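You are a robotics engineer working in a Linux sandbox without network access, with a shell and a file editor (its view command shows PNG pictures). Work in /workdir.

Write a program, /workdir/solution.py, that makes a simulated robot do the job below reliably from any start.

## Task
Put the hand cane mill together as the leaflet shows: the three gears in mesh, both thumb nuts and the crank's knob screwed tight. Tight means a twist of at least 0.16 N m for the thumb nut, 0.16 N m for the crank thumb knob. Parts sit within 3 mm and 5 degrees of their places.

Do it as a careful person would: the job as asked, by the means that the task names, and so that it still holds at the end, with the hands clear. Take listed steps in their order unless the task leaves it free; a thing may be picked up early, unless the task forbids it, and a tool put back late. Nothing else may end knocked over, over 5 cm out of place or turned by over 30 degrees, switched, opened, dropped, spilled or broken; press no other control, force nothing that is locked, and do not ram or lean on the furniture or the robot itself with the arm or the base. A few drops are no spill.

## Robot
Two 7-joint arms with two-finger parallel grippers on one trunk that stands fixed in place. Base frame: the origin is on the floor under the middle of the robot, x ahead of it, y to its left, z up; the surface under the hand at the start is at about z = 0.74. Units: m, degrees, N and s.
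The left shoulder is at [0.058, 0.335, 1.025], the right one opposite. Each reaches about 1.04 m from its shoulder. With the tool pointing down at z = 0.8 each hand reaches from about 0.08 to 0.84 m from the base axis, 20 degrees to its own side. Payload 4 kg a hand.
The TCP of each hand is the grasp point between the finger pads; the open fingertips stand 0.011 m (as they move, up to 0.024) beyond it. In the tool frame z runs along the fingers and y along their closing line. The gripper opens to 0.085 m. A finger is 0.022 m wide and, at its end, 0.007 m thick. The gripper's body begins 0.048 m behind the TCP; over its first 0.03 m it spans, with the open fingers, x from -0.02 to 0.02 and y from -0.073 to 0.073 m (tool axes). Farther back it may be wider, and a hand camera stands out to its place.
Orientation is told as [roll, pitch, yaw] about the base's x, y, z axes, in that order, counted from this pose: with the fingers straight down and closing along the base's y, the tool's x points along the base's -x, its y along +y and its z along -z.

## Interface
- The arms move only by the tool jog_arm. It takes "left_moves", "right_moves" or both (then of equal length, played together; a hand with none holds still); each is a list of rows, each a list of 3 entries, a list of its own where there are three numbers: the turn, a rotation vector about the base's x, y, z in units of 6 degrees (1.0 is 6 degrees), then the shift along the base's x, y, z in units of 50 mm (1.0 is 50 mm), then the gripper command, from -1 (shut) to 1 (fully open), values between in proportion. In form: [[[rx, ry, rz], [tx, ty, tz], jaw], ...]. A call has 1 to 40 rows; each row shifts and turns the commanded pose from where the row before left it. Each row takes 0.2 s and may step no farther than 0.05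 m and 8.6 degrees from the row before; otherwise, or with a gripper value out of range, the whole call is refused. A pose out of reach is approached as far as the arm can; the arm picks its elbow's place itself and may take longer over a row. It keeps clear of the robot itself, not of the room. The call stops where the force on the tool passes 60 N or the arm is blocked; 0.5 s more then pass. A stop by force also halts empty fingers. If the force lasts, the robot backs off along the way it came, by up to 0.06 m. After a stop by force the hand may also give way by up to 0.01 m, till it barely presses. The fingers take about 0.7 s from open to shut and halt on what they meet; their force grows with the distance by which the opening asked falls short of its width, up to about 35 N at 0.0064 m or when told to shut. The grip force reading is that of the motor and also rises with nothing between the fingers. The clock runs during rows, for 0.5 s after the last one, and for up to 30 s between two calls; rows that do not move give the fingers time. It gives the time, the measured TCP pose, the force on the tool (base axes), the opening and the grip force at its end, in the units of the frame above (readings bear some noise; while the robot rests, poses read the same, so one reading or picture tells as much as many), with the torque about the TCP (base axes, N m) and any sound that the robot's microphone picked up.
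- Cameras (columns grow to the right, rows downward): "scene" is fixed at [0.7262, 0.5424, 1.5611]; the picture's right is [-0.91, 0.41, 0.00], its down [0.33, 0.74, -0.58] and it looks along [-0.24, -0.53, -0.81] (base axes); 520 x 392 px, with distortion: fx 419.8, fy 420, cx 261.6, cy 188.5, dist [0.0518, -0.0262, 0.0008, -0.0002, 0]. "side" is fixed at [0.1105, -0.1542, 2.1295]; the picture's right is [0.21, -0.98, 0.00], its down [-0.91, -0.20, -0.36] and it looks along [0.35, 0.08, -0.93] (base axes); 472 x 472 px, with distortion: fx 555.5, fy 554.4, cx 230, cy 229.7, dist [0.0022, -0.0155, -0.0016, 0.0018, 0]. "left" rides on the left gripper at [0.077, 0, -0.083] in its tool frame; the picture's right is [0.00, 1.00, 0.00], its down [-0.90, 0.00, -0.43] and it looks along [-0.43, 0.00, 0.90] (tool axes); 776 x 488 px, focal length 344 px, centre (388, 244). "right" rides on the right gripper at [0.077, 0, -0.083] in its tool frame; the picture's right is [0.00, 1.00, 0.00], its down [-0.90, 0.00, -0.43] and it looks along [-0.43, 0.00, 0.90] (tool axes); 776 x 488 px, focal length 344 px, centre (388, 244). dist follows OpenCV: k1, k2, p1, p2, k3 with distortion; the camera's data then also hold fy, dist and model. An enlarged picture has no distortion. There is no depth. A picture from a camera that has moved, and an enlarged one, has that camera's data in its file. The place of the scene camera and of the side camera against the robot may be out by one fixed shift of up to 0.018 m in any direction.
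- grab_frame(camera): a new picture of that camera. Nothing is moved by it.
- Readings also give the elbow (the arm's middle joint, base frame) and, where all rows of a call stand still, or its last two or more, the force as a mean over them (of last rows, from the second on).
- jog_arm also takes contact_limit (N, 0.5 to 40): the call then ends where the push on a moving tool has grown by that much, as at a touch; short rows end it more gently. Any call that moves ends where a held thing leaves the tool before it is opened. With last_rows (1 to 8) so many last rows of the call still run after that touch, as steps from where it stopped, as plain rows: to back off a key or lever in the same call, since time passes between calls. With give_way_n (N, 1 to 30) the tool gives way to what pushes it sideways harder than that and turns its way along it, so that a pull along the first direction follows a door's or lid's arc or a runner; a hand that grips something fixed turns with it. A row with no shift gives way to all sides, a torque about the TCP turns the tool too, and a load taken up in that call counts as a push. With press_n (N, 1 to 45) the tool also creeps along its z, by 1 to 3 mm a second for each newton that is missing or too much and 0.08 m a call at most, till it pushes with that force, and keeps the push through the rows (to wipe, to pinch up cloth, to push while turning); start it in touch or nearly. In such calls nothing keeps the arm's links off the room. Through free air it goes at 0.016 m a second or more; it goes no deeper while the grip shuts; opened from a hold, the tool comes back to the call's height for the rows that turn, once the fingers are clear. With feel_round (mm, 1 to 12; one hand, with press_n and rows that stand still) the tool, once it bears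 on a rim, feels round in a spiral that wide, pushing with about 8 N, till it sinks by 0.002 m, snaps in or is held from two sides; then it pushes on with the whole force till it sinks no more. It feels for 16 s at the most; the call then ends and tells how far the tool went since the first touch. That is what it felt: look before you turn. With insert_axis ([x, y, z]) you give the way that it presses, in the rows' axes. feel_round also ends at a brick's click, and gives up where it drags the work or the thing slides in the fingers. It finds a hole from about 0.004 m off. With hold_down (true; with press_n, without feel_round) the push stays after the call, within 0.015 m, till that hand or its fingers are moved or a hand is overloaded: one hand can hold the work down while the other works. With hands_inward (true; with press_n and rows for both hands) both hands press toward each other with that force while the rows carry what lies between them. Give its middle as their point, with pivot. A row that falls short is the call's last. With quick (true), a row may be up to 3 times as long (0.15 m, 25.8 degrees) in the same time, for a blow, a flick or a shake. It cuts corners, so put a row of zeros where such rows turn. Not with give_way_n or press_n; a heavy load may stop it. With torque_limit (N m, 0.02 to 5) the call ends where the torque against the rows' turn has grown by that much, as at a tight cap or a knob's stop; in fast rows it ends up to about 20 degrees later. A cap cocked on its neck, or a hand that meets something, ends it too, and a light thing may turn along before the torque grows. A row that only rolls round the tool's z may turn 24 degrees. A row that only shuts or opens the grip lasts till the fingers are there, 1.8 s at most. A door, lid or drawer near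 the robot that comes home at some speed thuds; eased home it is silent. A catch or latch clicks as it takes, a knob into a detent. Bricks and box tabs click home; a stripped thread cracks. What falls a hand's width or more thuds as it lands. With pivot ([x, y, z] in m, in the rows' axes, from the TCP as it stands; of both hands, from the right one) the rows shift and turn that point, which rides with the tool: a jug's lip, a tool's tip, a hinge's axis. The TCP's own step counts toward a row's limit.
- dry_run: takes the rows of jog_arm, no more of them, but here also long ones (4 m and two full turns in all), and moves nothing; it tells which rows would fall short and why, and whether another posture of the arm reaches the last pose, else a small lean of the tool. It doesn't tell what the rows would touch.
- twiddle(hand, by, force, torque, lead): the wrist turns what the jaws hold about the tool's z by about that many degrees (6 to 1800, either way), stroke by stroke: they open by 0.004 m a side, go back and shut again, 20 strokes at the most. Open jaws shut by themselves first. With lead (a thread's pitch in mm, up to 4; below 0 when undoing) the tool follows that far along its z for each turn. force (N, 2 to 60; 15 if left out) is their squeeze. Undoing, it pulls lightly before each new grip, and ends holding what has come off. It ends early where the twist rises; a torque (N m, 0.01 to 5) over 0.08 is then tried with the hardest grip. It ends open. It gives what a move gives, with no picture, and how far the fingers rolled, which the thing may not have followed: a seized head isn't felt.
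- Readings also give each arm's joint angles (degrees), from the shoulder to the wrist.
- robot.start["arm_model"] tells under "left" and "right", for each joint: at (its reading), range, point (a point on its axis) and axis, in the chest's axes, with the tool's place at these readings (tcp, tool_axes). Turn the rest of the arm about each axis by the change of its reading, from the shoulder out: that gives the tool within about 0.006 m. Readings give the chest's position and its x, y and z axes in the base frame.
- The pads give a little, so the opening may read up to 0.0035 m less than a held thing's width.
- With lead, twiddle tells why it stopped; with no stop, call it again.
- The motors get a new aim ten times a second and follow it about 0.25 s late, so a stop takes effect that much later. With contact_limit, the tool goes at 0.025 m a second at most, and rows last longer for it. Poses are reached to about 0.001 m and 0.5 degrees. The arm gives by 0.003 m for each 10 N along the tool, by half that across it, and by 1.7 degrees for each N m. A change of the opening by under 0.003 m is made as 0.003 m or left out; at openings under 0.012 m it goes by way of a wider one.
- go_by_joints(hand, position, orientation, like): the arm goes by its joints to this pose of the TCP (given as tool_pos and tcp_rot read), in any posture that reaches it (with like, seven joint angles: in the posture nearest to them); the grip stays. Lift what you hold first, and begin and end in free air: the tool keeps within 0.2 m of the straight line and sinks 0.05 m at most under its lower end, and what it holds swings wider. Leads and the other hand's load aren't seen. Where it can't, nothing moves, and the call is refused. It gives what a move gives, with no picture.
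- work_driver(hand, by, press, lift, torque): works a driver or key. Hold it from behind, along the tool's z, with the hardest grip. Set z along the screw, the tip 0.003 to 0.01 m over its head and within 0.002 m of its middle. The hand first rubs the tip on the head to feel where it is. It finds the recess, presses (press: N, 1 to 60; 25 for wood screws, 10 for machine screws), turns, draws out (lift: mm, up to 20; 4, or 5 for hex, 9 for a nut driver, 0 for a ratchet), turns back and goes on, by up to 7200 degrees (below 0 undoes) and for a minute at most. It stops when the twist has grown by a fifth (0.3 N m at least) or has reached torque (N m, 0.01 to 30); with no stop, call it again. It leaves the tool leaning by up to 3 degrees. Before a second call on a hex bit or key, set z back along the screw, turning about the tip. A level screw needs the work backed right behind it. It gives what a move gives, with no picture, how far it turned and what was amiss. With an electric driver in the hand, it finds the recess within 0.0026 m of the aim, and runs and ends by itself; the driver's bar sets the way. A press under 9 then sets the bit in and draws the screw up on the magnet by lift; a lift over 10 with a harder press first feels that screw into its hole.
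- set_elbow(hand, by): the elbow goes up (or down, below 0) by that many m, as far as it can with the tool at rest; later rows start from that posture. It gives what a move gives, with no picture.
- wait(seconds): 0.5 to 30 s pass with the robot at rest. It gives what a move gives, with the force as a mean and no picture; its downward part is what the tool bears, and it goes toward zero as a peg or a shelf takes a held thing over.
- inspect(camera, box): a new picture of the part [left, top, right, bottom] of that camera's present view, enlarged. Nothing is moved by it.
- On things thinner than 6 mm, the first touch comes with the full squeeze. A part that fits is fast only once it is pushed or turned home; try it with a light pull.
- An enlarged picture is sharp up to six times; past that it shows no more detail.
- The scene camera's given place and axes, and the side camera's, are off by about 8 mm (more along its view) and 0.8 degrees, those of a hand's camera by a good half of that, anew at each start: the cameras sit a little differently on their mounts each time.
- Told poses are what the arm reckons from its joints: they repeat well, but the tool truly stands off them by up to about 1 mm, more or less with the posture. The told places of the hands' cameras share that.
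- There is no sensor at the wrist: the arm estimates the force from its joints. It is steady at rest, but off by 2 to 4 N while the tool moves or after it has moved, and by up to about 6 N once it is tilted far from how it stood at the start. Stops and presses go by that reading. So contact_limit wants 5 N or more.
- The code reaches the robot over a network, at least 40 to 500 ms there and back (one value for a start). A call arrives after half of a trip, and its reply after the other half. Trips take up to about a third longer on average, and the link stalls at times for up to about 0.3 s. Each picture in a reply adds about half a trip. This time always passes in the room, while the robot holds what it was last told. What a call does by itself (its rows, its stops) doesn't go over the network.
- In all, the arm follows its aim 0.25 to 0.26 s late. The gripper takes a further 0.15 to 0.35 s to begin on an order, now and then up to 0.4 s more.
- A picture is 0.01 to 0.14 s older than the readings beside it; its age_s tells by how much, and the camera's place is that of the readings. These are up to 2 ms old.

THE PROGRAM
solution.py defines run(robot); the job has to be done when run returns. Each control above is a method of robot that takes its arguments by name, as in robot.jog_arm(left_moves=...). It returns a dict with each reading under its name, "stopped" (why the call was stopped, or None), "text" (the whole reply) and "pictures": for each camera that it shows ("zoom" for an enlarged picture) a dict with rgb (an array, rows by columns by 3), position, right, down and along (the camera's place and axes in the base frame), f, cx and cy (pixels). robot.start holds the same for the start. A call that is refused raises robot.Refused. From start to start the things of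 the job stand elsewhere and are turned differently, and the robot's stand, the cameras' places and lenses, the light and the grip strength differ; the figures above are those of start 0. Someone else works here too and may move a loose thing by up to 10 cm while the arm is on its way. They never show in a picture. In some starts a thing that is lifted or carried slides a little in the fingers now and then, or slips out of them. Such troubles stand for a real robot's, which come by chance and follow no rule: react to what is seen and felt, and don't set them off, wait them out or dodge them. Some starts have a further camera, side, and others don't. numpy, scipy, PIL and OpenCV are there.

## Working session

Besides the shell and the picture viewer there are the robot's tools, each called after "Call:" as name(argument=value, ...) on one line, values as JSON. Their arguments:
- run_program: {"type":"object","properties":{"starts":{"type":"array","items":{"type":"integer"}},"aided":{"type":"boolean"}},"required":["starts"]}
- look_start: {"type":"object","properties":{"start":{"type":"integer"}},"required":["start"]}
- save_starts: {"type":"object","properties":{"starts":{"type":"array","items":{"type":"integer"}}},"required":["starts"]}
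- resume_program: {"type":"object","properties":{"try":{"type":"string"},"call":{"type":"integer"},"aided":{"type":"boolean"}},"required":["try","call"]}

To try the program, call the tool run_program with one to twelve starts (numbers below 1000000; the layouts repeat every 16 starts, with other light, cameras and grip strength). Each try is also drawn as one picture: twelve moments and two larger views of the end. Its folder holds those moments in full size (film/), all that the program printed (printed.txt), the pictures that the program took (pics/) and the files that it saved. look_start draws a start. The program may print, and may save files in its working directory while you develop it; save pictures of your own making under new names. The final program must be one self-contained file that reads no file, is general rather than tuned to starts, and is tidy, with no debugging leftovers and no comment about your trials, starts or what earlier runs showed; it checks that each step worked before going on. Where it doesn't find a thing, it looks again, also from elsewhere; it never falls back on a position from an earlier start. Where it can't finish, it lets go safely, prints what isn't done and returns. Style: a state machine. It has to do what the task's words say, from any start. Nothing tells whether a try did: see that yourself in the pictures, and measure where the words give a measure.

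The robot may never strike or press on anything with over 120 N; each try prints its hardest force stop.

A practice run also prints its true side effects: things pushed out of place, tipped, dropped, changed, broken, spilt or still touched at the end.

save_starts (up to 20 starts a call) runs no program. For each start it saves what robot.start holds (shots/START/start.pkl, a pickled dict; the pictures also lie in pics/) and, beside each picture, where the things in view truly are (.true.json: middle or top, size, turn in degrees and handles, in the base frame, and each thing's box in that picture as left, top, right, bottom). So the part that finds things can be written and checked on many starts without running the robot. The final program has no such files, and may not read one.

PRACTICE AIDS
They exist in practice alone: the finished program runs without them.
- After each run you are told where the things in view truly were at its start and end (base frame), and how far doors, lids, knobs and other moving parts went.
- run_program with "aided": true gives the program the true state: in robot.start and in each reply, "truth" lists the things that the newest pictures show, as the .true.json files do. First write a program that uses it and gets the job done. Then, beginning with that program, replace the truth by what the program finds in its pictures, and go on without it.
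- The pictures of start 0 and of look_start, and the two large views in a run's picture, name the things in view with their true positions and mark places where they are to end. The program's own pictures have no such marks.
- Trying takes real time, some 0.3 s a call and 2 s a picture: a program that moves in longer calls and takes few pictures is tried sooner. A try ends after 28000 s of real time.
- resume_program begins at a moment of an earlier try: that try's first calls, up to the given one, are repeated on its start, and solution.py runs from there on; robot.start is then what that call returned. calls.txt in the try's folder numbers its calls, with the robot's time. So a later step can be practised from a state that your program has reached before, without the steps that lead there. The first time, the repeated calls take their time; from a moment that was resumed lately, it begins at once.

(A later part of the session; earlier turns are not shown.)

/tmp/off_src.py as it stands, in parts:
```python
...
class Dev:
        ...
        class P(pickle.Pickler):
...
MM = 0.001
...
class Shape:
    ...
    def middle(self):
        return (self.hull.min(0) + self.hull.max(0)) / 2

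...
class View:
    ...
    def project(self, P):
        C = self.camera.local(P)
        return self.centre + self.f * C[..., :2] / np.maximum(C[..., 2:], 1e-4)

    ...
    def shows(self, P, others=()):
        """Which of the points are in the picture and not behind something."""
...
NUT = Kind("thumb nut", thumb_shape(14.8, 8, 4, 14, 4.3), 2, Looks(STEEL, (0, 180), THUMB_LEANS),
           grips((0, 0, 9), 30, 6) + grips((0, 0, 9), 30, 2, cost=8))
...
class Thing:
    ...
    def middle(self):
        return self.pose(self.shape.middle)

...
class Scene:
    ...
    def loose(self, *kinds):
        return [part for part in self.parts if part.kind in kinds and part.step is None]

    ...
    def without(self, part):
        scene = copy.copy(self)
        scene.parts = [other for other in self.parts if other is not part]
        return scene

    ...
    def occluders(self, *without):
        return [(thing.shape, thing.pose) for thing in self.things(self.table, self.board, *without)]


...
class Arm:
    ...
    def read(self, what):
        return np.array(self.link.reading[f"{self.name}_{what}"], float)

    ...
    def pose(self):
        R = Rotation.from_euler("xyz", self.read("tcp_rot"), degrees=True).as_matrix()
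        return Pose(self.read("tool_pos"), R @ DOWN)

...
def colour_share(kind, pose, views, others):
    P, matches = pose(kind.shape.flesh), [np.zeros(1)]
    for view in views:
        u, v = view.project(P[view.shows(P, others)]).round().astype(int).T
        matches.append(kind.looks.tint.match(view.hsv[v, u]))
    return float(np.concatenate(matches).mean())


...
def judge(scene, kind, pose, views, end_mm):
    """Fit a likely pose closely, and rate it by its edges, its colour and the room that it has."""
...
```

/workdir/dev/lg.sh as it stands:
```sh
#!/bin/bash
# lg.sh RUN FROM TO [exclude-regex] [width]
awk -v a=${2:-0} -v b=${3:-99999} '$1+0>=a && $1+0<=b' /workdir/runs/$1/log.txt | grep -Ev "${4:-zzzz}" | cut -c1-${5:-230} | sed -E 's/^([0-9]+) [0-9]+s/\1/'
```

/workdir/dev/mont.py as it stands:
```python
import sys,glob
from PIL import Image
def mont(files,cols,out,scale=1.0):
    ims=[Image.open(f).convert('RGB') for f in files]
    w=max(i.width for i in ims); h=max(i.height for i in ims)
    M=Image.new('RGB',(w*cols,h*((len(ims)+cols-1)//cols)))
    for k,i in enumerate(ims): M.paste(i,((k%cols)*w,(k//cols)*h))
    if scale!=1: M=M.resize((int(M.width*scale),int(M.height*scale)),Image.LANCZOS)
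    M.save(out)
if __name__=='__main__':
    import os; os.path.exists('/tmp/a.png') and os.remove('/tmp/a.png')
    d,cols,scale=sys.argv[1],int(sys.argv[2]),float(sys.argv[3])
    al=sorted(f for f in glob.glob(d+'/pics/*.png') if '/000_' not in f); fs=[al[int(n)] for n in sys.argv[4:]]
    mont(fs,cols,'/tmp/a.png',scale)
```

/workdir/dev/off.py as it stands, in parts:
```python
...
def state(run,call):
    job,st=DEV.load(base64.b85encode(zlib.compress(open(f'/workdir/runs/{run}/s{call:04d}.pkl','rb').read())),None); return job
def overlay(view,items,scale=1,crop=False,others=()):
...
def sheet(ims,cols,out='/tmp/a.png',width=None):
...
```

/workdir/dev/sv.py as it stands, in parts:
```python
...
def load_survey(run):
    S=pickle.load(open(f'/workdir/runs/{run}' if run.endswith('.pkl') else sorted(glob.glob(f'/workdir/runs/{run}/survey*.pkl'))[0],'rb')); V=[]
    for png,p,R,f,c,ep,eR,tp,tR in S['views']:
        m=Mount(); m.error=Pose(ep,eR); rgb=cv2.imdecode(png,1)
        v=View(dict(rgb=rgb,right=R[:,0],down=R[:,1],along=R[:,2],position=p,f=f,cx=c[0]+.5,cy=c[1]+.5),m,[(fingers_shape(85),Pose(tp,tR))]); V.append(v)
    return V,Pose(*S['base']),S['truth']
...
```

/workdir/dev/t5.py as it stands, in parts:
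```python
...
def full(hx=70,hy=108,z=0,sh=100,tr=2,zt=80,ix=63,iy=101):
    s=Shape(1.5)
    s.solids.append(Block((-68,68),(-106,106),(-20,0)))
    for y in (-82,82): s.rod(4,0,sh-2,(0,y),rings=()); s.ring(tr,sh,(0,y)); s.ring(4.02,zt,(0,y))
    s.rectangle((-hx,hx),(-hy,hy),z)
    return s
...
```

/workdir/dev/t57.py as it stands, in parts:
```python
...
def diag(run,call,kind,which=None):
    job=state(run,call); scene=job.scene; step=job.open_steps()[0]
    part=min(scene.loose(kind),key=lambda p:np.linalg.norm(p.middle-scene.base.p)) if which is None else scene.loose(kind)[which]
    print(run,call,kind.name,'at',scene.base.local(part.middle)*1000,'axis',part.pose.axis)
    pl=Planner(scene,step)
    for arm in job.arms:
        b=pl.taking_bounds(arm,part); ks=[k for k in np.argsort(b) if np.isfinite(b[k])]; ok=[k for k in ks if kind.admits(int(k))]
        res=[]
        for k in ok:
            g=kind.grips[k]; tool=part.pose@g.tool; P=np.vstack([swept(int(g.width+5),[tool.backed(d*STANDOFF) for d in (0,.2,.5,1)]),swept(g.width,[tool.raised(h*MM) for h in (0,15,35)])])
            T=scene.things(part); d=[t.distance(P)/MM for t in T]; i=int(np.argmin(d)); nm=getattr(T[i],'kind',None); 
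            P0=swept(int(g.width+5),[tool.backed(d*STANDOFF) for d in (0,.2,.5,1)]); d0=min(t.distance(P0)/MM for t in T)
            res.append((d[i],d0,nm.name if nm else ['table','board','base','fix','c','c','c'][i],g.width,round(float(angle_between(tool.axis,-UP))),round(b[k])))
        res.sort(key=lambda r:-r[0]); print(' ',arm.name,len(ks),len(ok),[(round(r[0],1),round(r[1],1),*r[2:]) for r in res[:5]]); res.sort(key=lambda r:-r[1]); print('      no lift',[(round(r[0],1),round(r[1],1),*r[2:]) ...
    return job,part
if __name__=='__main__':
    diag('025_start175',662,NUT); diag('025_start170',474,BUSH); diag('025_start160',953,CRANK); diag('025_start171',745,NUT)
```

View /tmp/a.png

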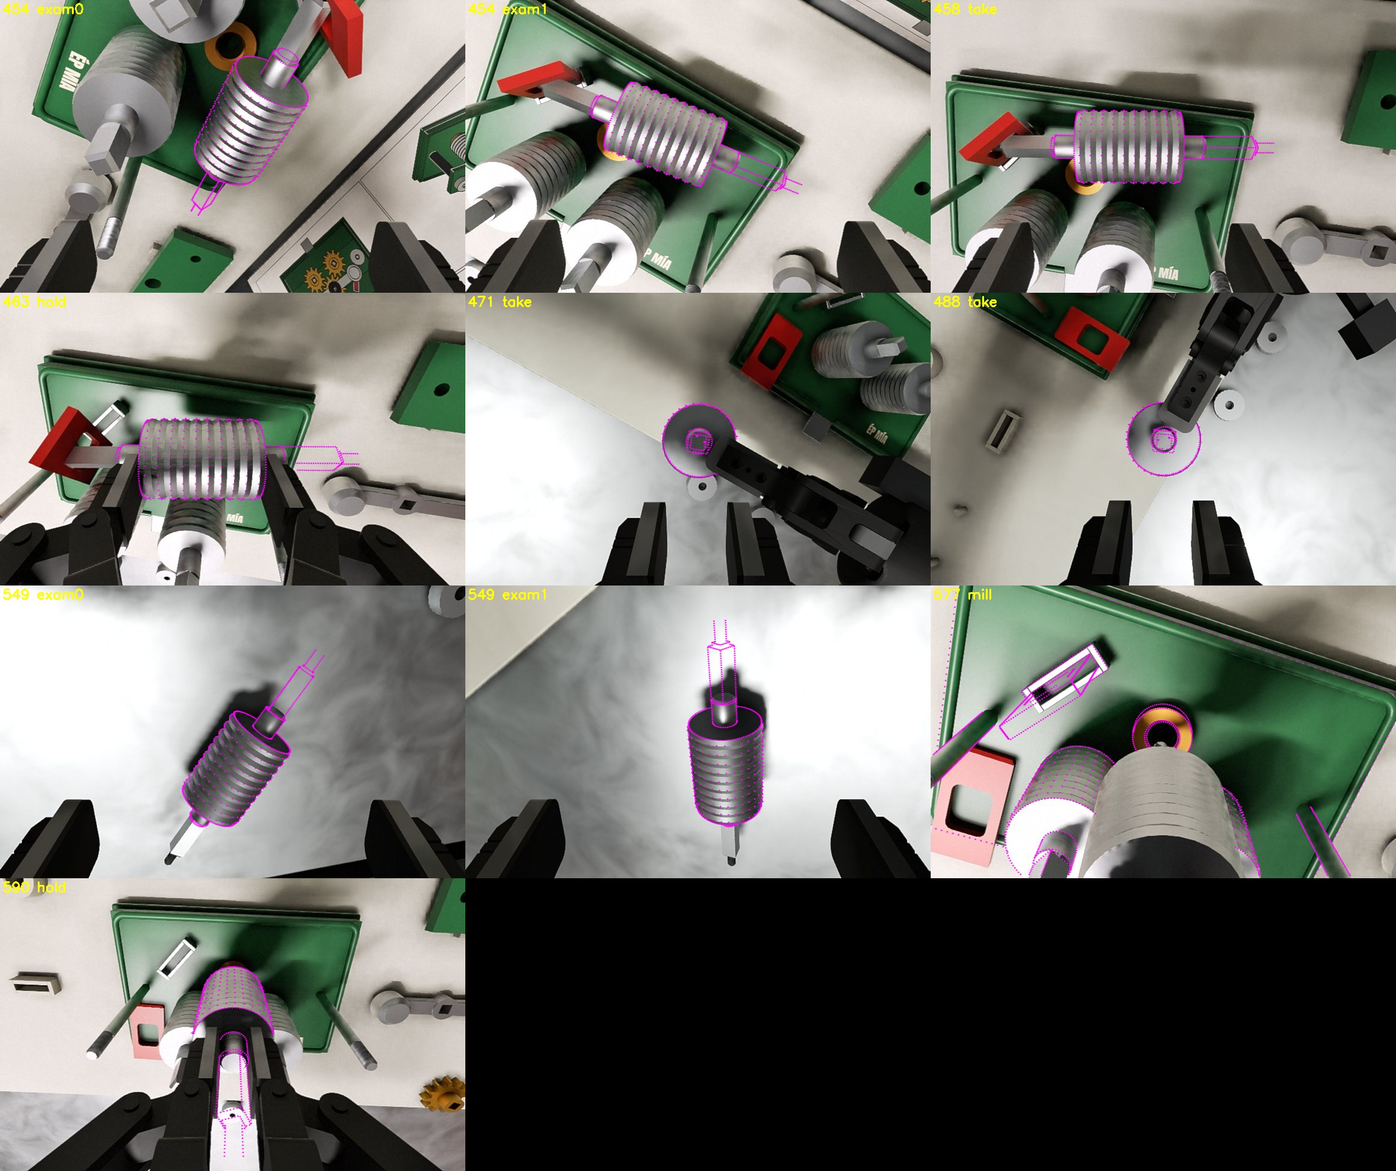

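```bash
cd /workdir/dev; python3 - <<'EOF'
t=open('t57.py').read()
t=t.replace("    part=min(","    if not scene.loose(kind): scene.parts.append(scene.vacated.pop())\n    part=min(").replace("(round(r[0],1),round(r[1],1),*r[2:])","(float(round(r[0],1)),float(round(r[1],1)),*r[2:])").replace("diag('025_start175',662,NUT); ","")
open('t57.py','w').write(t)
EOF
python3 t57.py; ../dev/lg.sh 025_start165 700 800 'parked|held same|squares|identify' 170 | head -40
```

```text
025_start170 474 bronze bush at [  8.501 123.593  -9.559] axis [ 0.833 -0.434  0.343]
  left 110 74 [(-0.9, -0.9, 'board', 28, 32, 22), (-0.9, -0.9, 'board', 28, 32, 45), (-1.5, -1.5, 'base', 28, 25, 49), (-2.9, -2.9, 'board', 28, 43, 43), (-2.9, -2.9, 'board', 28, 43, 48)]
      no lift [(-0.9, -0.9, 'board', 28, 32, 22), (-0.9, -0.9, 'board', 28, 32, 45), (-1.5, -1.5, 'base', 28, 25, 49), (-2.9, -2.9, 'board', 28, 43, 43)]
  right 126 82 [(-4.0, -4.0, 'base', 28, 37, 26), (-4.0, -4.0, 'base', 28, 37, 26), (-4.1, -4.1, 'base', 28, 23, 30), (-4.1, -4.1, 'base', 28, 23, 34), (-4.3, -4.3, 'base', 28, 51, 49)]
      no lift [(-4.0, -4.0, 'base', 28, 37, 26), (-4.0, -4.0, 'base', 28, 37, 26), (-4.1, -4.1, 'base', 28, 23, 30), (-4.1, -4.1, 'base', 28, 23, 34)]
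025_start160 953 mill crank at [ -55.021 -219.051   -9.918] axis [-0.999  0.032  0.006]
  left 0 0 []
      no lift []
  right 3 3 [(-0.9, -0.8, 'board', 18, 3, 41), (-3.3, -3.2, 'board', 18, 15, 60), (-3.4, -3.4, 'board', 18, 16, 48)]
      no lift [(-0.9, -0.8, 'board', 18, 3, 41), (-3.3, -3.2, 'board', 18, 15, 60), (-3.4, -3.4, 'board', 18, 16, 48)]
025_start171 745 thumb nut at [-17.024 -70.194  87.087] axis [-0.002  0.001 -1.   ]
  left 72 72 [(-2.1, -1.7, 'mill bridge', 30, 30, 25), (-2.1, -1.7, 'mill bridge', 30, 30, 36), (-2.1, -1.7, 'mill bridge', 30, 30, 24), (-2.1, -1.7, 'mill bridge', 30, 30, 42), (-2.1, -1.7, 'mill bridge', 30, 30, 24)]
      no lift [(-2.1, -1.7, 'mill bridge', 30, 30, 25), (-2.1, -1.7, 'mill bridge', 30, 30, 36), (-2.1, -1.7, 'mill bridge', 30, 30, 24), (-2.1, -1.7, 'mill bridge', 30, 30, 42)]
  right 257 257 [(3.1, 3.5, 'mill bridge', 30, 0, 10), (3.1, 3.5, 'mill bridge', 30, 0, 22), (3.1, 3.5, 'mill bridge', 30, 0, 10), (3.1, 3.5, 'mill bridge', 30, 0, 16), (3.0, 3.5, 'mill bridge', 30, 0, 11)]
      no lift [(3.1, 3.5, 'mill bridge', 30, 0, 10), (3.1, 3.5, 'mill bridge', 30, 0, 22), (3.1, 3.5, 'mill bridge', 30, 0, 10), (3.1, 3.5, 'mill bridge', 30, 0, 16)]
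700 square 0.83 126 89.71 was 89.79 [-0.69 0.75 0.09]
700 DROP brass gear AIM at [609.63 -148.07 895.01] base [627.97 -179.87 770.37]
702 TROUBLE the right arm was stopped: the held thing left the tool
702 == RECOVER brass gear cpu 232
706 == CHECK brass gear cpu 232
707 sitting 0.10 562 [-0.14 -0.32 -0.33] yaw -0.40 higher 0.09 [0.28 0.01 2.79]
714 sitting 0.08 1037 [0.58 -0.36 0.17] yaw -3.15 higher 0.07 [0.98 -0.10 5.28]
714 TROUBLE the brass gear is not in its place
714 == RECOVER brass gear cpu 234
716 == SEEK brass gear cpu 234
727   search brass gear lying [0.11 0.08 0.08 0.00 0.00 0.00 0.00 0.00] cpu 237
727   search brass gear leaning [0.38 0.26 0.25 0.24 0.22 0.16 0.11 0.08 0.08 0.00] cpu 266
727   search brass gear tumbled [0.45 0.43 0.42 0.42 0.41 0.39 0.39 0.38 0.33 0.26] cpu 324
727 found brass gear 0.45 [763.37 -55.99 782.76] tilt 49.40
727 == CHOOSE  cpu 324
727 plan brass gear right cost 3.01 width 22 32 lean 0.16 at [394.01 -51.25 751.06] tilt 0.16
727 == EXAMINE brass gear cpu 325
736 examined brass gear 0.65 [0.54 0.15 0.72] tilt 0.17
736 plan brass gear right cost 2.49 width 22 32 lean 0.17 at [394.55 -51.10 751.78] tilt 0.17
736 == TAKE brass gear cpu 326
740 refit 0.80 [-0.37 -0.33 -1.18] [-0.00 0.00 0.05]
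743 shut 21.60 [39.70] [0.10 -0.00 -0.02] [0.70 1.80 0.50]
745 == CARRY brass gear cpu 327
745 placing 2.03 0.00
748 == AIM brass gear cpu 327
749 mill 0.53 [0.70 0.08 -0.21]
750 square 0.80 126 179.38 was 89.71 [-0.98 0.54 -0.75]
752 == INSERT brass gear cpu 328
754 down left 12.58 xy [0.11 0.09] force [0.30 0.70 -0.70]
757 down left -0.21 xy [-0.07 0.01] force [0.80 0.40 2.00]
757 == RELEASE brass gear cpu 328
759 == CHECK brass gear cpu 328
760 sitting 0.70 567 [-0.07 0.30 0.60] yaw 114.94 higher 0.70 [0.07 0.29 0.94]
760 == CHOOSE  cpu 329
760 plan brass gear left cost 99.49 width 54 64 lean 26.75 at [763.37 -55.99 782.76] tilt 49.40
760 == EXAMINE brass gear cpu 337
771 examined brass gear 0.00 [2.15 0.46 0.56] tilt 51.30
771 TROUBLE the brass gear is not where it was
771 == RECOVER brass gear cpu 337
773 == SEEK brass gear cpu 337
```

```bash
cd /workdir/dev; ls ../runs/025_start165/pics | tail -5; python3 - <<'EOF'
import mont,glob
fs=sorted(glob.glob('/workdir/runs/025_start165/film/*'))[-1:]+sorted(glob.glob('/workdir/runs/025_start166/film/*'))[-1:]
print(fs, sorted(glob.glob('/workdir/runs/025_start166/film/*'))[-4:])
fs=sorted(glob.glob('/workdir/runs/025_start165/film/*'))[-2:]+sorted(glob.glob('/workdir/runs/025_start166/film/*'))[-2:]
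mont.mont(fs,2,'/tmp/a.png',0.8)
EOF
```

```text
992_right.png
995_zoom.json
995_zoom.png
996_right.json
996_right.png
['/workdir/runs/025_start165/film/11_2593s.png', '/workdir/runs/025_start166/film/11_3179s.png'] ['/workdir/runs/025_start166/film/08_1597s.png', '/workdir/runs/025_start166/film/09_1977s.png', '/workdir/runs/025_start166/film/10_2714s.png', '/workdir/runs/025_start166/film/11_3179s.png']
```

View /tmp/a.png

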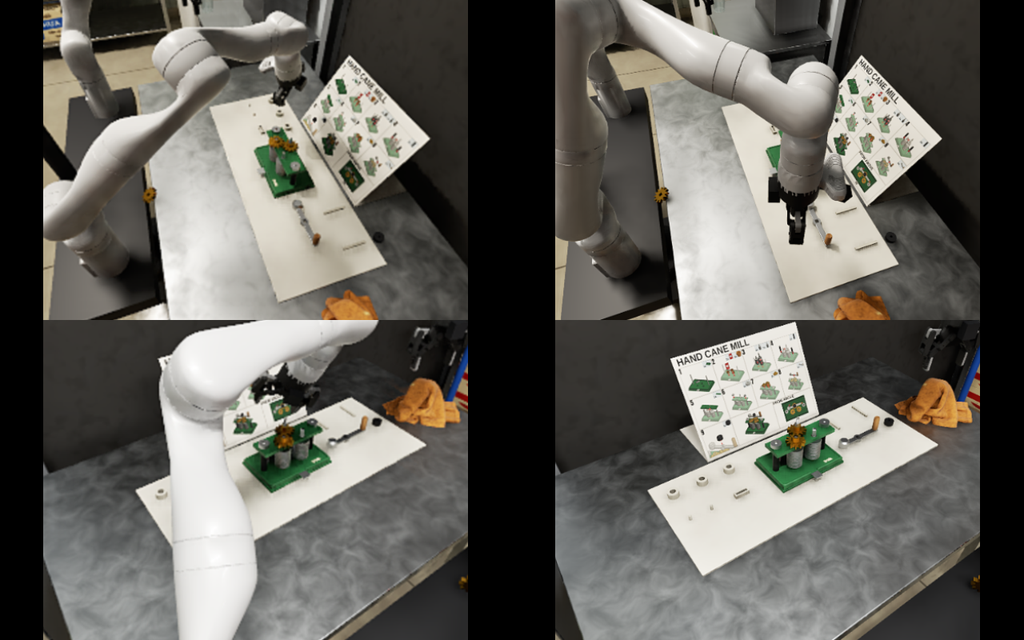

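```bash
cd /workdir; dev/lg.sh 025_start165 773 1100 'parked|held same|squares|identify|==' 150 | head -50; dev/lg.sh 025_start166 856 1100 'parked|held same|squares|identify|==' 150 | head -30
```

```text
787   search brass gear lying [0.15 0.14 0.04 0.00 0.00 0.00 0.00 0.00] cpu 339
787   search brass gear leaning [0.59 0.59 0.58 0.56 0.48 0.39 0.27 0.19 0.15 0.14] cpu 357
787 found brass gear 0.59 [707.21 -185.72 775.67] tilt 88.77
787 TROUBLE no grip is found for the brass gear
800   search brass gear lying [0.20 0.00 0.00 0.00 0.00 0.00 0.00 0.00] cpu 363
800   search brass gear leaning [0.30 0.27 0.20 0.04 0.00 0.00 0.00 0.00 0.00 0.00] cpu 393
800   search brass gear tumbled [0.30 0.29 0.28 0.27 0.20 0.15 0.09 0.04 0.04 0.00] cpu 444
800 found brass gear 0.30 [787.46 -31.53 767.94] tilt 87.47
800 plan brass gear left cost 105.23 width 54 64 lean 32.73 at [787.46 -31.53 767.94] tilt 87.47
811 examined brass gear 0.20 [1.55 7.45 -4.59] tilt 99.66
811 TROUBLE the brass gear is not where it was
827   search brass gear lying [0.05 0.02 0.00 0.00 0.00 0.00 0.00 0.00] cpu 454
827   search brass gear leaning [0.32 0.30 0.23 0.05 0.02 0.00 0.00 0.00 0.00 0.00] cpu 472
827   search brass gear tumbled [0.32 0.32 0.30 0.29 0.25 0.23 0.20 0.12 0.05 0.02] cpu 503
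827 found brass gear 0.32 [709.11 -187.87 776.52] tilt 94.23
827 plan brass gear right cost 142.41 width 54 64 lean 4.74 at [709.11 -187.87 776.52] tilt 94.23
836 examined brass gear 0.32 [-6.61 6.78 -1.90] tilt 72.59
836 TROUBLE no grip is found for the brass gear
838 TROUBLE no grip is found for the brass gear
852   search brass gear lying [0.21 0.20 0.00 0.00 0.00 0.00 0.00 0.00] cpu 531
852   search brass gear leaning [0.36 0.33 0.31 0.27 0.21 0.21 0.20 0.00 0.00 0.00] cpu 557
852   search brass gear tumbled [0.39 0.36 0.35 0.34 0.34 0.33 0.33 0.31 0.31 0.31] cpu 609
852 found brass gear 0.39 [788.68 -9.56 766.57] tilt 91.29
852 plan brass gear left cost 192.78 width 54 64 lean 30.67 at [788.68 -9.56 766.57] tilt 91.29
863 examined brass gear 0.17 [0.50 -2.00 -3.74] tilt 99.58
863 TROUBLE the brass gear is not where it was
879   search brass gear lying [0.01 0.00 0.00 0.00 0.00 0.00 0.00 0.00] cpu 619
879   search brass gear leaning [0.44 0.22 0.17 0.01 0.00 0.00 0.00 0.00 0.00 0.00] cpu 636
879 found brass gear 0.44 [709.31 -139.52 777.42] tilt 94.45
879 plan brass gear right cost 102.35 width 54 64 lean 5.54 at [709.31 -139.52 777.42] tilt 94.45
888 examined brass gear 0.21 [5.48 -2.51 -7.55] tilt 108.19
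888 TROUBLE the brass gear is not where it was
902   search brass gear lying [0.11 0.11 0.00 0.00 0.00 0.00 0.00 0.00] cpu 646
902   search brass gear leaning [0.24 0.22 0.21 0.16 0.15 0.11 0.11 0.00 0.00 0.00] cpu 679
902   search brass gear tumbled [0.28 0.27 0.24 0.24 0.24 0.22 0.21 0.16 0.16 0.15] cpu 735
902 found brass gear 0.28 [653.16 -293.25 776.45] tilt 50.35
902 plan brass gear right cost 35.68 width 22 32 lean 35.91 at [653.16 -293.25 776.45] tilt 50.35
911 examined brass gear 0.22 [-2.45 -3.22 -0.73] tilt 71.71
911 TROUBLE the brass gear is not where it was
925   search brass gear lying [0.00 0.00 0.00 0.00 0.00 0.00 0.00 0.00] cpu 741
925   search brass gear leaning [0.12 0.10 0.00 0.00 0.00 0.00 0.00 0.00 0.00 0.00] cpu 770
925   search brass gear tumbled [0.41 0.30 0.30 0.30 0.25 0.18 0.12 0.10 0.00 0.00] cpu 825
925 found brass gear 0.41 [774.73 -334.19 768.27] tilt 98.03
925 plan brass gear right cost 142.66 width 54 64 lean 25.87 at [774.73 -334.19 768.27] tilt 98.03
934 examined brass gear 0.20 [1.49 4.07 4.45] tilt 90.98
934 TROUBLE the brass gear is not where it was
948   search brass gear lying [0.07 0.01 0.00 0.00 0.00 0.00 0.00 0.00] cpu 835
948   search brass gear leaning [0.22 0.22 0.19 0.18 0.17 0.07 0.01 0.00 0.00 0.00] cpu 857
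948   search brass gear tumbled [0.29 0.24 0.24 0.24 0.22 0.22 0.21 0.19 0.19 0.18] cpu 897
948 found brass gear 0.29 [629.78 -427.23 774.29] tilt 56.55
856 DROP brass gear CARRY at [593.68 -130.08 942.48] base [627.64 -180.33 769.48]
857    SOUND heard thud
858 TROUBLE the right arm was stopped: the held thing left the tool
873   search brass gear lying [0.12 0.09 0.02 0.00 0.00 0.00 0.00 0.00] cpu 239
873   search brass gear leaning [0.18 0.15 0.15 0.15 0.15 0.12 0.09 0.02 0.00 0.00] cpu 250
873   search brass gear tumbled [0.24 0.23 0.23 0.22 0.20 0.19 0.18 0.17 0.15 0.15] cpu 266
882    dry left hand would fall short: row 8, 9, 10, 11, 12 (row 8: joint 6, 7 at its end (1 is at the shoulder); short by 0.018 m and 7.0 degre
883    dry left hand would fall short: row 8, 9, 10, 11, 12 (row 8: joint 6, 7 at its end (1 is at the shoulder); short by 0.017 m and 7.0 degre
884    dry left hand would fall short: row 9, 10, 11, 12, 13 (row 9: joint 6, 7 at its end (1 is at the shoulder); short by 0.018 m and 7.0 degr
891    dry left hand would fall short: row 7, 8 (row 7: joint 6, 7 at its end (1 is at the shoulder); short by 0.01 m and 0.0 degrees; another p
892    dry left hand would fall short: row 7, 8 (row 7: joint 6, 7 at its end (1 is at the shoulder); short by 0.008 m and 0.0 degrees; another 
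893    dry left hand would fall short: row 8, 9 (row 8: joint 6, 7 at its end (1 is at the shoulder); short by 0.008 m and 0.0 degrees; another 
894    dry left hand would fall short: row 5, 6, 7, 8, 9 (row 5: joint 6, 7 at its end (1 is at the shoulder); short by 0.02 m and 3.0 degrees; 
895    dry left hand would fall short: row 5, 6, 7, 8, 9 (row 5: joint 6, 7 at its end (1 is at the shoulder); short by 0.019 m and 3.0 degrees;
896    dry left hand would fall short: row 6, 7, 8, 9, 10 (row 6: joint 6, 7 at its end (1 is at the shoulder); short by 0.02 m and 3.0 degrees;
897    dry left hand would fall short: row 8, 9 (row 8: joint 6, 7 at its end (1 is at the shoulder); short by 0.011 m and 0.0 degrees; another 
898    dry left hand would fall short: row 7, 8 (row 7: joint 6, 7 at its end (1 is at the shoulder); short by 0.008 m and 0.0 degrees; another 
899    dry left hand would fall short: row 8, 9 (row 8: joint 6, 7 at its end (1 is at the shoulder); short by 0.008 m and 0.0 degrees; another 
938   search brass gear lying [0.09 0.01 0.00 0.00 0.00 0.00 0.00 0.00] cpu 271
938   search brass gear leaning [0.34 0.31 0.30 0.30 0.30 0.26 0.25 0.25 0.09 0.01] cpu 287
938 found brass gear 0.34 [677.28 -222.51 888.30] tilt 87.48
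938 plan brass gear right cost 23.44 width 22 32 lean 1.73 at [450.33 -359.26 757.04] tilt 15.42
947 examined brass gear 0.70 [-0.89 0.22 -0.52] tilt 14.83
947 plan brass gear right cost 22.70 width 22 32 lean 1.94 at [449.44 -359.04 756.51] tilt 14.83
951 refit 0.81 [-0.42 -0.43 -0.38] [-0.02 -0.01 -0.13]
954 shut 21.60 [31.20] [-0.58 0.17 -0.16] [1.00 0.20 2.10]
956 placing 9.03 0.00
960 mill 0.54 [0.07 -0.07 0.46]
961 square 0.87 231 45.33 was 45.07 [0.36 -0.40 -0.77]
965 down left 12.53 xy [0.33 0.10] force [0.70 -2.10 0.80]
```

```bash
cd /workdir/dev; cat sv.py | head -30; cat > t58.py <<'EOF'
from sv import *
ims=[]
for run,call,sv in (('025_start165',787,787),('025_start165',727,727),('025_start165',879,879)):
    job=state(run,call); scene=job.scene
    part=(scene.vacated[-1] if call==787 else scene.parts[-1])
    V,b,T=load_survey(f'{run}/survey{sv:04d}.pkl')
    sc=scene.without(part); others=sc.occluders()
    f=judge(sc,part.kind,part.pose,V,0.5); print(f.score,f.evidence,[round(v.shows(part.pose(part.shape.flesh),others).mean(),2) for v in V],colour_share(part.kind,part.pose,V,others))
    for v in V:
        im=overlay(v,[(part.shape,part.pose)],2,False,others); u=(v.project(part.middle[None])[0]*2).astype(int); u=np.clip(u,(200,150),np.array(im.shape[1::-1])-(200,150)); ims.append(im[u[1]-150:u[1]+150,u[0]-200:u[0]+200])
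sheet(ims,3)
EOF
python3 t58.py
```

```text
from off import *
import pickle
def load_survey(run):
    S=pickle.load(open(f'/workdir/runs/{run}' if run.endswith('.pkl') else sorted(glob.glob(f'/workdir/runs/{run}/survey*.pkl'))[0],'rb')); V=[]
    for png,p,R,f,c,ep,eR,tp,tR in S['views']:
        m=Mount(); m.error=Pose(ep,eR); rgb=cv2.imdecode(png,1)
        v=View(dict(rgb=rgb,right=R[:,0],down=R[:,1],along=R[:,2],position=p,f=f,cx=c[0]+.5,cy=c[1]+.5),m,[(fingers_shape(85),Pose(tp,tR))]); V.append(v)
    return V,Pose(*S['base']),S['truth']
EYE=Pose((0.077,0,-0.083),nearest_rotation(np.column_stack([[0,1,0],[-.9,0,-.43],[-.43,0,.9]])))
def load_old(n,close=False):
    C=pickle.load(open('/workdir/dev/cal005.pkl','rb'))[n]; M={}; V=[]
    for h in C[0]: M[h]=Mount(); M[h].error=Pose(*C[0][h])
    F=sorted(f for f in glob.glob(f'/workdir/runs/005_start{n}/pics/*.png') if not os.path.basename(f).startswith('000'))
    for k,f in enumerate(F):
        if not (k>=22 if close else k<9 or 13<=k<19): continue
        d=json.load(open(f[:-4]+'.json')); d['rgb']=np.array(Image.open(f).convert('RGB'))
        v=View(d,M['right' if k<13 else 'left']); v.blockers=[(fingers_shape(0),v.told@EYE.inverse())]; V.append(v)
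    return V,Pose(*C[1]),pickle.load(open(f'/workdir/runs/005_start{n}/truth.pkl','rb'))
def load(name): return load_old(int(name)) if name.isdigit() else load_survey(name)
SETS=['1','2','3','6','7','9','11','12','13','14','010_start0','011_start4','011_start8','011_start15']
KN={k.name:k for k in KINDS}
if __name__=='__main__':
    V,b,T=load(sys.argv[1]); sheet([v.rgb for v in V],4,width=1900)
0.5018782983560932 276.5205212941814 [np.float64(0.3), np.float64(1.0), np.float64(1.0)] 0.7650978636283141
0.4307200264219814 282.1705923140832 [np.float64(1.0), np.float64(1.0), np.float64(1.0)] 0.6316278206526175
0.37348099022310455 35.21664101529022 [np.float64(0.27), np.float64(1.0), np.float64(0.0)] 0.6278732845352756
```

View /tmp/a.png

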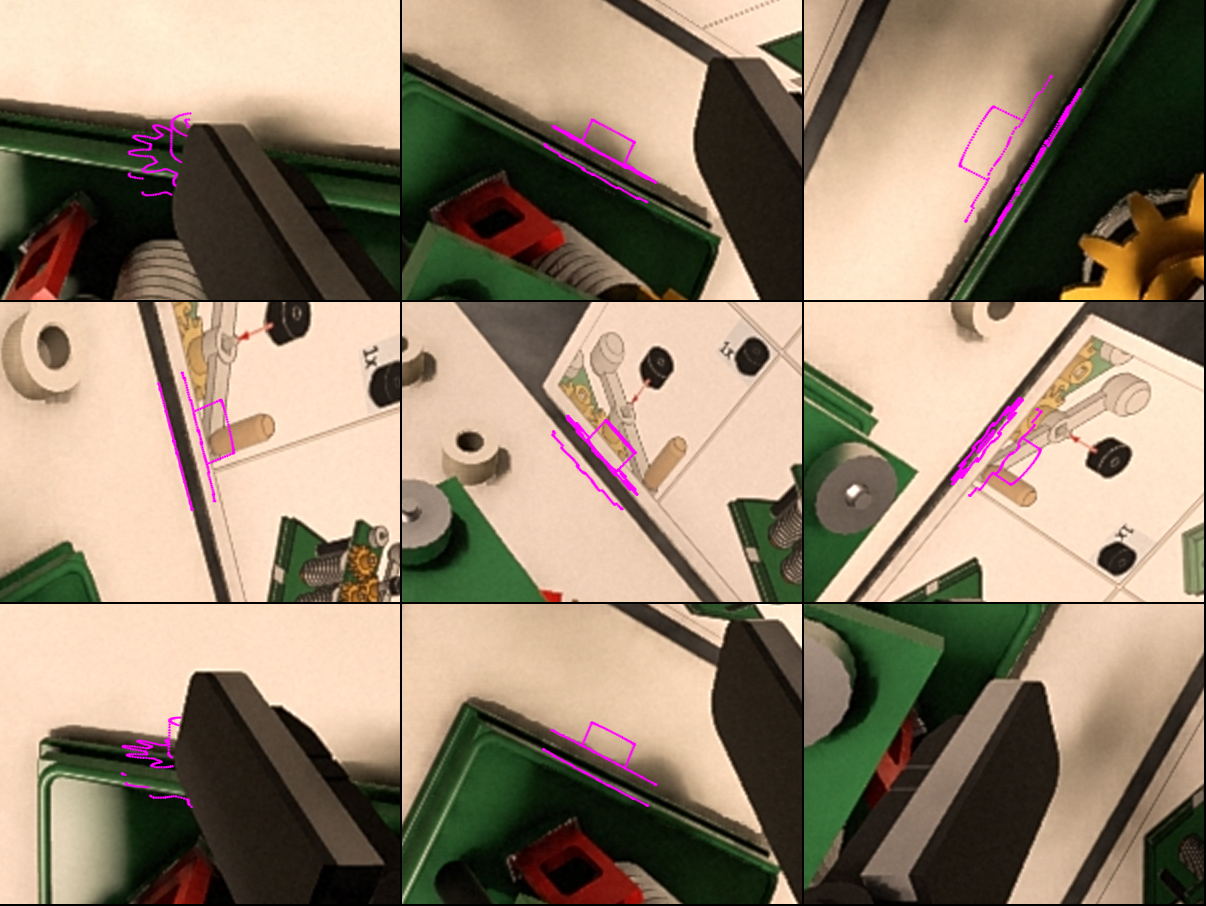

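```bash
cd /workdir; cat src/30_vision.py
```

```text
# ---------------------------------------------------------------- fitting shapes to pictures

GRAIN = 64
HSV_STEPS = np.float32([360, 1, 1]) / 255


def nearest_rotation(M):
    u, _, vt = np.linalg.svd(M)
    return u @ vt


def sample(image, uv, interpolation=cv2.INTER_LINEAR):
    """The image's values at points given as an array of shape (rows, columns, 2)."""
    return cv2.remap(image, np.ascontiguousarray(uv, np.float32), None, interpolation)


class Tint:
    """A range of colours: a hue with its spread (degrees), and ranges of saturation and brightness."""

    def __init__(self, hue=0, spread=360, saturation=(0, 1), value=(0, 1)):
        self.hue, self.spread, self.saturation, self.value = hue, spread, saturation, value

    def match(self, hsv):
        hue, *levels = np.moveaxis(hsv * HSV_STEPS, -1, 0)
        match = np.clip(3 - 2 * np.abs(wrap(hue - self.hue)) / self.spread, 0, 1)
        for level, (low, high) in zip(levels, (self.saturation, self.value)):
            match = match * np.clip(1 + np.minimum(level - low, high - level) / 0.1, 0, 1)
        return match.astype(np.float32)


class Mount:
    """How a hand's camera truly sits, as against its told place."""

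    def __init__(self):
        self.error = Pose()


class View:
    """One picture of a hand's camera, with whatever stood in the way when it was taken."""

    def __init__(self, picture, mount, blockers=()):
        self.rgb, self.mount, self.blockers = picture["rgb"], mount, list(blockers)
        axes = np.column_stack([picture["right"], picture["down"], picture["along"]])
        self.told = Pose(picture["position"], nearest_rotation(axes))
        self.f, self.centre = picture["f"], np.array([picture["cx"], picture["cy"]]) - 0.5
        self.size, self.mask = np.array(self.rgb.shape[1::-1]), None

    @property
    def camera(self):
        return self.told @ self.mount.error

    def slopes(self):
        """Colour gradients along the picture's columns and rows, in GRAIN units to its grain."""
        tones = cv2.GaussianBlur(np.sqrt(self.rgb.astype(np.float32) + 12), (0, 0), 0.9)
        gx, gy = cv2.Sobel(tones, -1, 1, 0), cv2.Sobel(tones, -1, 0, 1)
        grain = max(float(np.median(np.linalg.norm(gx[::4, ::4], axis=2))), 0.2)
        return [np.round(slope * (GRAIN / grain)).astype(np.int16) for slope in (gx, gy)]

    def hsv(self):
        smooth = cv2.GaussianBlur(self.rgb.astype(np.float32) + 3, (0, 0), 0.8)
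        return np.round(cv2.cvtColor(smooth / 258, cv2.COLOR_RGB2HSV) / HSV_STEPS).astype(np.uint8)

    def shifted(self, by):
        view = copy.copy(self)
        view.told, view.blockers = self.told.shifted(by), [(shape, pose.shifted(by)) for shape, pose in self.blockers]
        return view

    def tinted(self, tint):
        """This view with only those edges left that border on the given colours."""
        if tint is None:
            return self
        mask = cv2.dilate(tint.match(self.hsv), np.ones((7, 7)))
        slopes = [(slope * mask[..., None]).astype(np.int16) for slope in self.slopes]
        view = copy.copy(self)
        view.mask, view.slopes = mask, slopes
        return view

    def project(self, P):
        C = self.camera.local(P)
        return self.centre + self.f * C[..., :2] / np.maximum(C[..., 2:], 1e-4)

    def inside(self, uv, margin=3):
        return ((uv > margin) & (uv < self.size - 1 - margin)).all(-1)

    def on_level(self, uv, z):
        """The points at height z that show at these pixels."""
        camera = self.camera
        xy = (np.asarray(uv, float) - self.centre) / self.f
        rays = np.concatenate([xy, np.ones_like(xy[..., :1])], -1) @ camera.R.T
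        return camera.p + rays * ((z - camera.p[2]) / np.minimum(rays[..., 2:], -1e-6))

    def shows(self, P, others=()):
        """Which of the points are in the picture and not behind something."""
        seen, eye = self.inside(self.project(P)), self.camera.p
        for shape, pose in self.blockers + list(others):
            if not seen.any():
                break
            rays, to_middle = unit(P[seen] - eye), pose(shape.middle) - eye
            if np.linalg.norm(np.cross(rays, to_middle), axis=1).min() < shape.radius:
                seen[seen] = ~shape.hides(pose.local(P[seen]), pose.local(eye))
        return seen

    def visible_edges(self, shape, pose, others=()):
        points, tangents = shape.edges(pose.local(self.camera.p))
        seen = self.shows(pose(points), [(shape, pose), *others])
        return points[seen], tangents[seen]


class Matches:
    """The steps in brightness that lie across a shape's edges in one view."""

    CHOICES = 4

    def __init__(self, view, shape, pose, reach, others=()):
        self.view = view
        points, tangents = view.visible_edges(shape, pose, others)
        uv = view.project(pose(points))
        along = view.project(pose(points + tangents * 0.2 * MM)) - uv
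        depth = view.camera.local(pose(points))[:, 2]
        keep = np.linalg.norm(along, axis=1) > 0.25 * 0.2 * MM * view.f / depth
        self.points, self.uv, along = points[keep], uv[keep], unit(along[keep])
        self.normal = along[:, ::-1] * [1, -1]
        self.count = len(self.points)
        if self.count:
            self.pixel = float(np.median(depth)) / view.f
            self.find_steps(along, int(np.clip(reach / self.pixel, 4, 60)))

    def find_steps(self, along, reach):
        offsets = np.arange(-reach, reach + 1)
        line = self.uv[:, None] + offsets[:, None] * self.normal[:, None]
        gx, gy = (sum(sample(g, line + s * along[:, None]) / np.float32(3 * GRAIN) for s in (-1.3, 0, 1.3))
                  for g in self.view.slopes)
        nx, ny = self.normal[:, 0, None, None], self.normal[:, 1, None, None]
        across = np.linalg.norm(gx * nx + gy * ny, axis=2)
        askew = np.linalg.norm(gy * nx - gx * ny, axis=2)
        before, here, after = across[:, :-2], across[:, 1:-1], across[:, 2:]
        clean = np.maximum(here - 1.6 * askew[:, 1:-1] - 1.5, 0)
        strength = np.where((here > before) & (here >= after), clean / (clean + 2.5), 0)
        place = offsets[1:-1] + 0.5 * (after - before) / np.maximum(2 * here - before - after, 1e-6)
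        order = np.argsort(-strength * (1 - 0.4 * np.abs(offsets[1:-1]) / reach), 1)[:, :self.CHOICES]
        self.offsets = np.take_along_axis(place, order, 1)
        self.strength = np.take_along_axis(strength, order, 1)

    def residuals(self, pose, tolerance):
        """Per edge point: the way to its likeliest step in m, and the weight of that match."""
        moved = ((self.view.project(pose(self.points)) - self.uv) * self.normal).sum(1)
        misses = (self.offsets - moved[:, None]) * self.pixel
        weights = self.strength * np.exp(-0.5 * (misses / max(tolerance, 0.8 * self.pixel)) ** 2)
        best = np.arange(self.count), weights.argmax(1)
        return misses[best], weights[best]

    def jacobian(self, pose):
        """How shifts and turns of the shape show across its edges."""
        camera, P = self.view.camera, pose(self.points)
        C = camera.local(P)
        slope = np.column_stack([self.normal, -(self.normal * C[:, :2]).sum(1) / C[:, 2]])
        slope = slope * (self.pixel * self.view.f / C[:, 2:]) @ camera.R.T
        return np.hstack([slope, np.cross(P - pose.p, slope)])

    def noise(self, tolerance):
        return np.sqrt(max(self.count / 60, 1)) * max(tolerance / 2, 0.4 * self.pixel)


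def nudged(pose, step):
    return Pose(pose.p + step[:3], Rotation.from_rotvec(step[3:]).as_matrix() @ pose.R)


def difference(pose, origin):
    return np.concatenate([pose.p - origin.p, np.radians(rotvec(pose.R @ origin.R.T))])


def stiffness(shift_mm, turn_degrees, axes=np.eye(3)):
    """The inverse covariance of a pose that is known to these deviations along these axes."""
    K = np.zeros((6, 6))
    K[:3, :3] = axes @ np.diag((np.ones(3) * shift_mm * MM) ** -2) @ axes.T
    K[3:, 3:] = axes @ np.diag(np.radians(np.ones(3) * turn_degrees) ** -2) @ axes.T
    return K


def stages(start_mm, end_mm=0.15):
    n = max(2, int(np.ceil(np.log(start_mm / end_mm) / np.log(2.2))) + 1)
    return np.geomspace(start_mm, end_mm, n) * MM


Fit = collections.namedtuple("Fit", "pose support count")


def support(matches, pose, tolerance=0.3 * MM):
    """The share of the edge points in view that the pictures bear out, and their number."""
    weights = [m.residuals(pose, tolerance)[1] for m in matches if m.count]
    count = sum(map(len, weights))
    return (float(np.concatenate(weights).mean()) if count else 0.0), count


def fit_pose(shape, pose, views, known, start_mm=2.0, others=(), end_mm=0.15):
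    """Move a shape until its edges lie on those in the views; known holds it near where it starts."""
    prior, matches = pose, []
    for tolerance in stages(start_mm, end_mm):
        matches = [m for m in (Matches(v, shape, pose, 2.5 * tolerance, others) for v in views)
                   if m.count]
        for _ in range(4):
            H, g = known.copy(), -known @ difference(pose, prior)
            for m in matches:
                misses, weights = m.residuals(pose, tolerance)
                J = m.jacobian(pose)
                weighted = J.T * (weights / m.noise(tolerance) ** 2)
                H += weighted @ J
                g += weighted @ misses
            pose = nudged(pose, np.linalg.solve(H, g))
    return Fit(pose, *support(matches, pose, max(2 * end_mm, 0.3) * MM))
```

```bash
cd /workdir
cd dev; cat > t59.py <<'EOF'
from sv import *
for run in sorted(glob.glob('/workdir/runs/02[025]_*')):
    fs=sorted(glob.glob(run+'/survey*.pkl'))
    if not fs: continue
    V,b,T=load_survey(fs[0][len('/workdir/runs/'):]); out=[]
    x,y=np.meshgrid(np.arange(-160,140,10),np.arange(-390,390,10)); P=b(np.column_stack([x.ravel(),y.ravel(),np.full(x.size,-22)])*MM)
    for vs in V[:9],V[9:]:
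        C=[]
        for v in vs:
            u,w=v.project(P[v.shows(P)]).round().astype(int).T; C.append(v.rgb[w,u])
        C=np.vstack(C).astype(float); m=np.median(C,0); out.append('%s sat %.2f clip %.2f'%(m.astype(int),1-m.min()/m.max(),(C.max(1)>=254).mean()))
    print(run[-13:],*out,sep=' | ')
EOF
python3 t59.py
```

```text
s/020_start81 | [202 192 177] sat 0.12 clip 0.01 | [204 195 181] sat 0.11 clip 0.00
s/020_start82 | [199 194 183] sat 0.08 clip 0.00 | [177 183 175] sat 0.04 clip 0.00
s/020_start83 | [187 185 174] sat 0.07 clip 0.00 | [183 180 168] sat 0.08 clip 0.00
s/020_start84 | [190 189 179] sat 0.06 clip 0.00 | [192 180 168] sat 0.12 clip 0.00
s/020_start85 | [209 213 205] sat 0.04 clip 0.10 | [192 195 190] sat 0.03 clip 0.00
s/020_start88 | [210 209 201] sat 0.04 clip 0.00 | [204 193 180] sat 0.12 clip 0.00
s/020_start90 | [179 177 167] sat 0.07 clip 0.00 | [196 189 176] sat 0.10 clip 0.00
s/020_start92 | [204 199 185] sat 0.09 clip 0.01 | [186 181 166] sat 0.11 clip 0.00
s/020_start93 | [193 189 175] sat 0.09 clip 0.00 | [221 210 189] sat 0.14 clip 0.04
s/020_start94 | [210 206 192] sat 0.09 clip 0.00 | [187 189 176] sat 0.07 clip 0.00
s/020_start95 | [193 194 185] sat 0.05 clip 0.01 | [184 181 170] sat 0.08 clip 0.00
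/022_start102 | [218 215 212] sat 0.03 clip 0.05 | [185 184 183] sat 0.01 clip 0.00
/022_start103 | [195 188 175] sat 0.10 clip 0.00 | [207 202 190] sat 0.08 clip 0.00
/022_start104 | [195 185 172] sat 0.12 clip 0.00 | [187 187 173] sat 0.07 clip 0.00
/022_start105 | [172 174 169] sat 0.03 clip 0.00 | [199 201 188] sat 0.06 clip 0.00
/022_start107 | [176 182 173] sat 0.05 clip 0.00 | [180 175 158] sat 0.12 clip 0.00
/022_start108 | [174 181 176] sat 0.04 clip 0.00 | [199 196 186] sat 0.07 clip 0.03
/022_start109 | [205 204 193] sat 0.06 clip 0.00 | [180 171 161] sat 0.11 clip 0.00
/022_start110 | [191 178 160] sat 0.16 clip 0.00 | [192 187 170] sat 0.11 clip 0.00
/022_start113 | [177 175 162] sat 0.08 clip 0.00 | [194 187 171] sat 0.12 clip 0.00
s/022_start97 | [190 194 194] sat 0.02 clip 0.01 | [199 204 209] sat 0.05 clip 0.02
s/022_start99 | [212 199 179] sat 0.16 clip 0.03 | [205 208 198] sat 0.05 clip 0.01
/025_start160 | [188 183 170] sat 0.10 clip 0.00 | [175 173 165] sat 0.06 clip 0.00
/025_start161 | [197 191 178] sat 0.10 clip 0.00 | [207 199 191] sat 0.08 clip 0.00
/025_start162 | [204 197 190] sat 0.07 clip 0.01 | [202 200 189] sat 0.06 clip 0.00
/025_start164 | [206 205 196] sat 0.05 clip 0.00 | [177 174 165] sat 0.07 clip 0.00
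/025_start165 | [222 192 165] sat 0.26 clip 0.09 | [196 185 167] sat 0.15 clip 0.00
/025_start166 | [207 201 189] sat 0.09 clip 0.00 | [190 185 176] sat 0.07 clip 0.01
/025_start168 | [192 196 191] sat 0.03 clip 0.00 | [175 174 167] sat 0.05 clip 0.00
/025_start170 | [204 203 193] sat 0.05 clip 0.01 | [206 203 191] sat 0.08 clip 0.00
/025_start171 | [189 187 178] sat 0.06 clip 0.00 | [192 192 180] sat 0.06 clip 0.00
/025_start173 | [197 196 175] sat 0.11 clip 0.00 | [207 191 174] sat 0.16 clip 0.00
/025_start175 | [184 178 161] sat 0.12 clip 0.00 | [188 180 161] sat 0.14 clip 0.00
```

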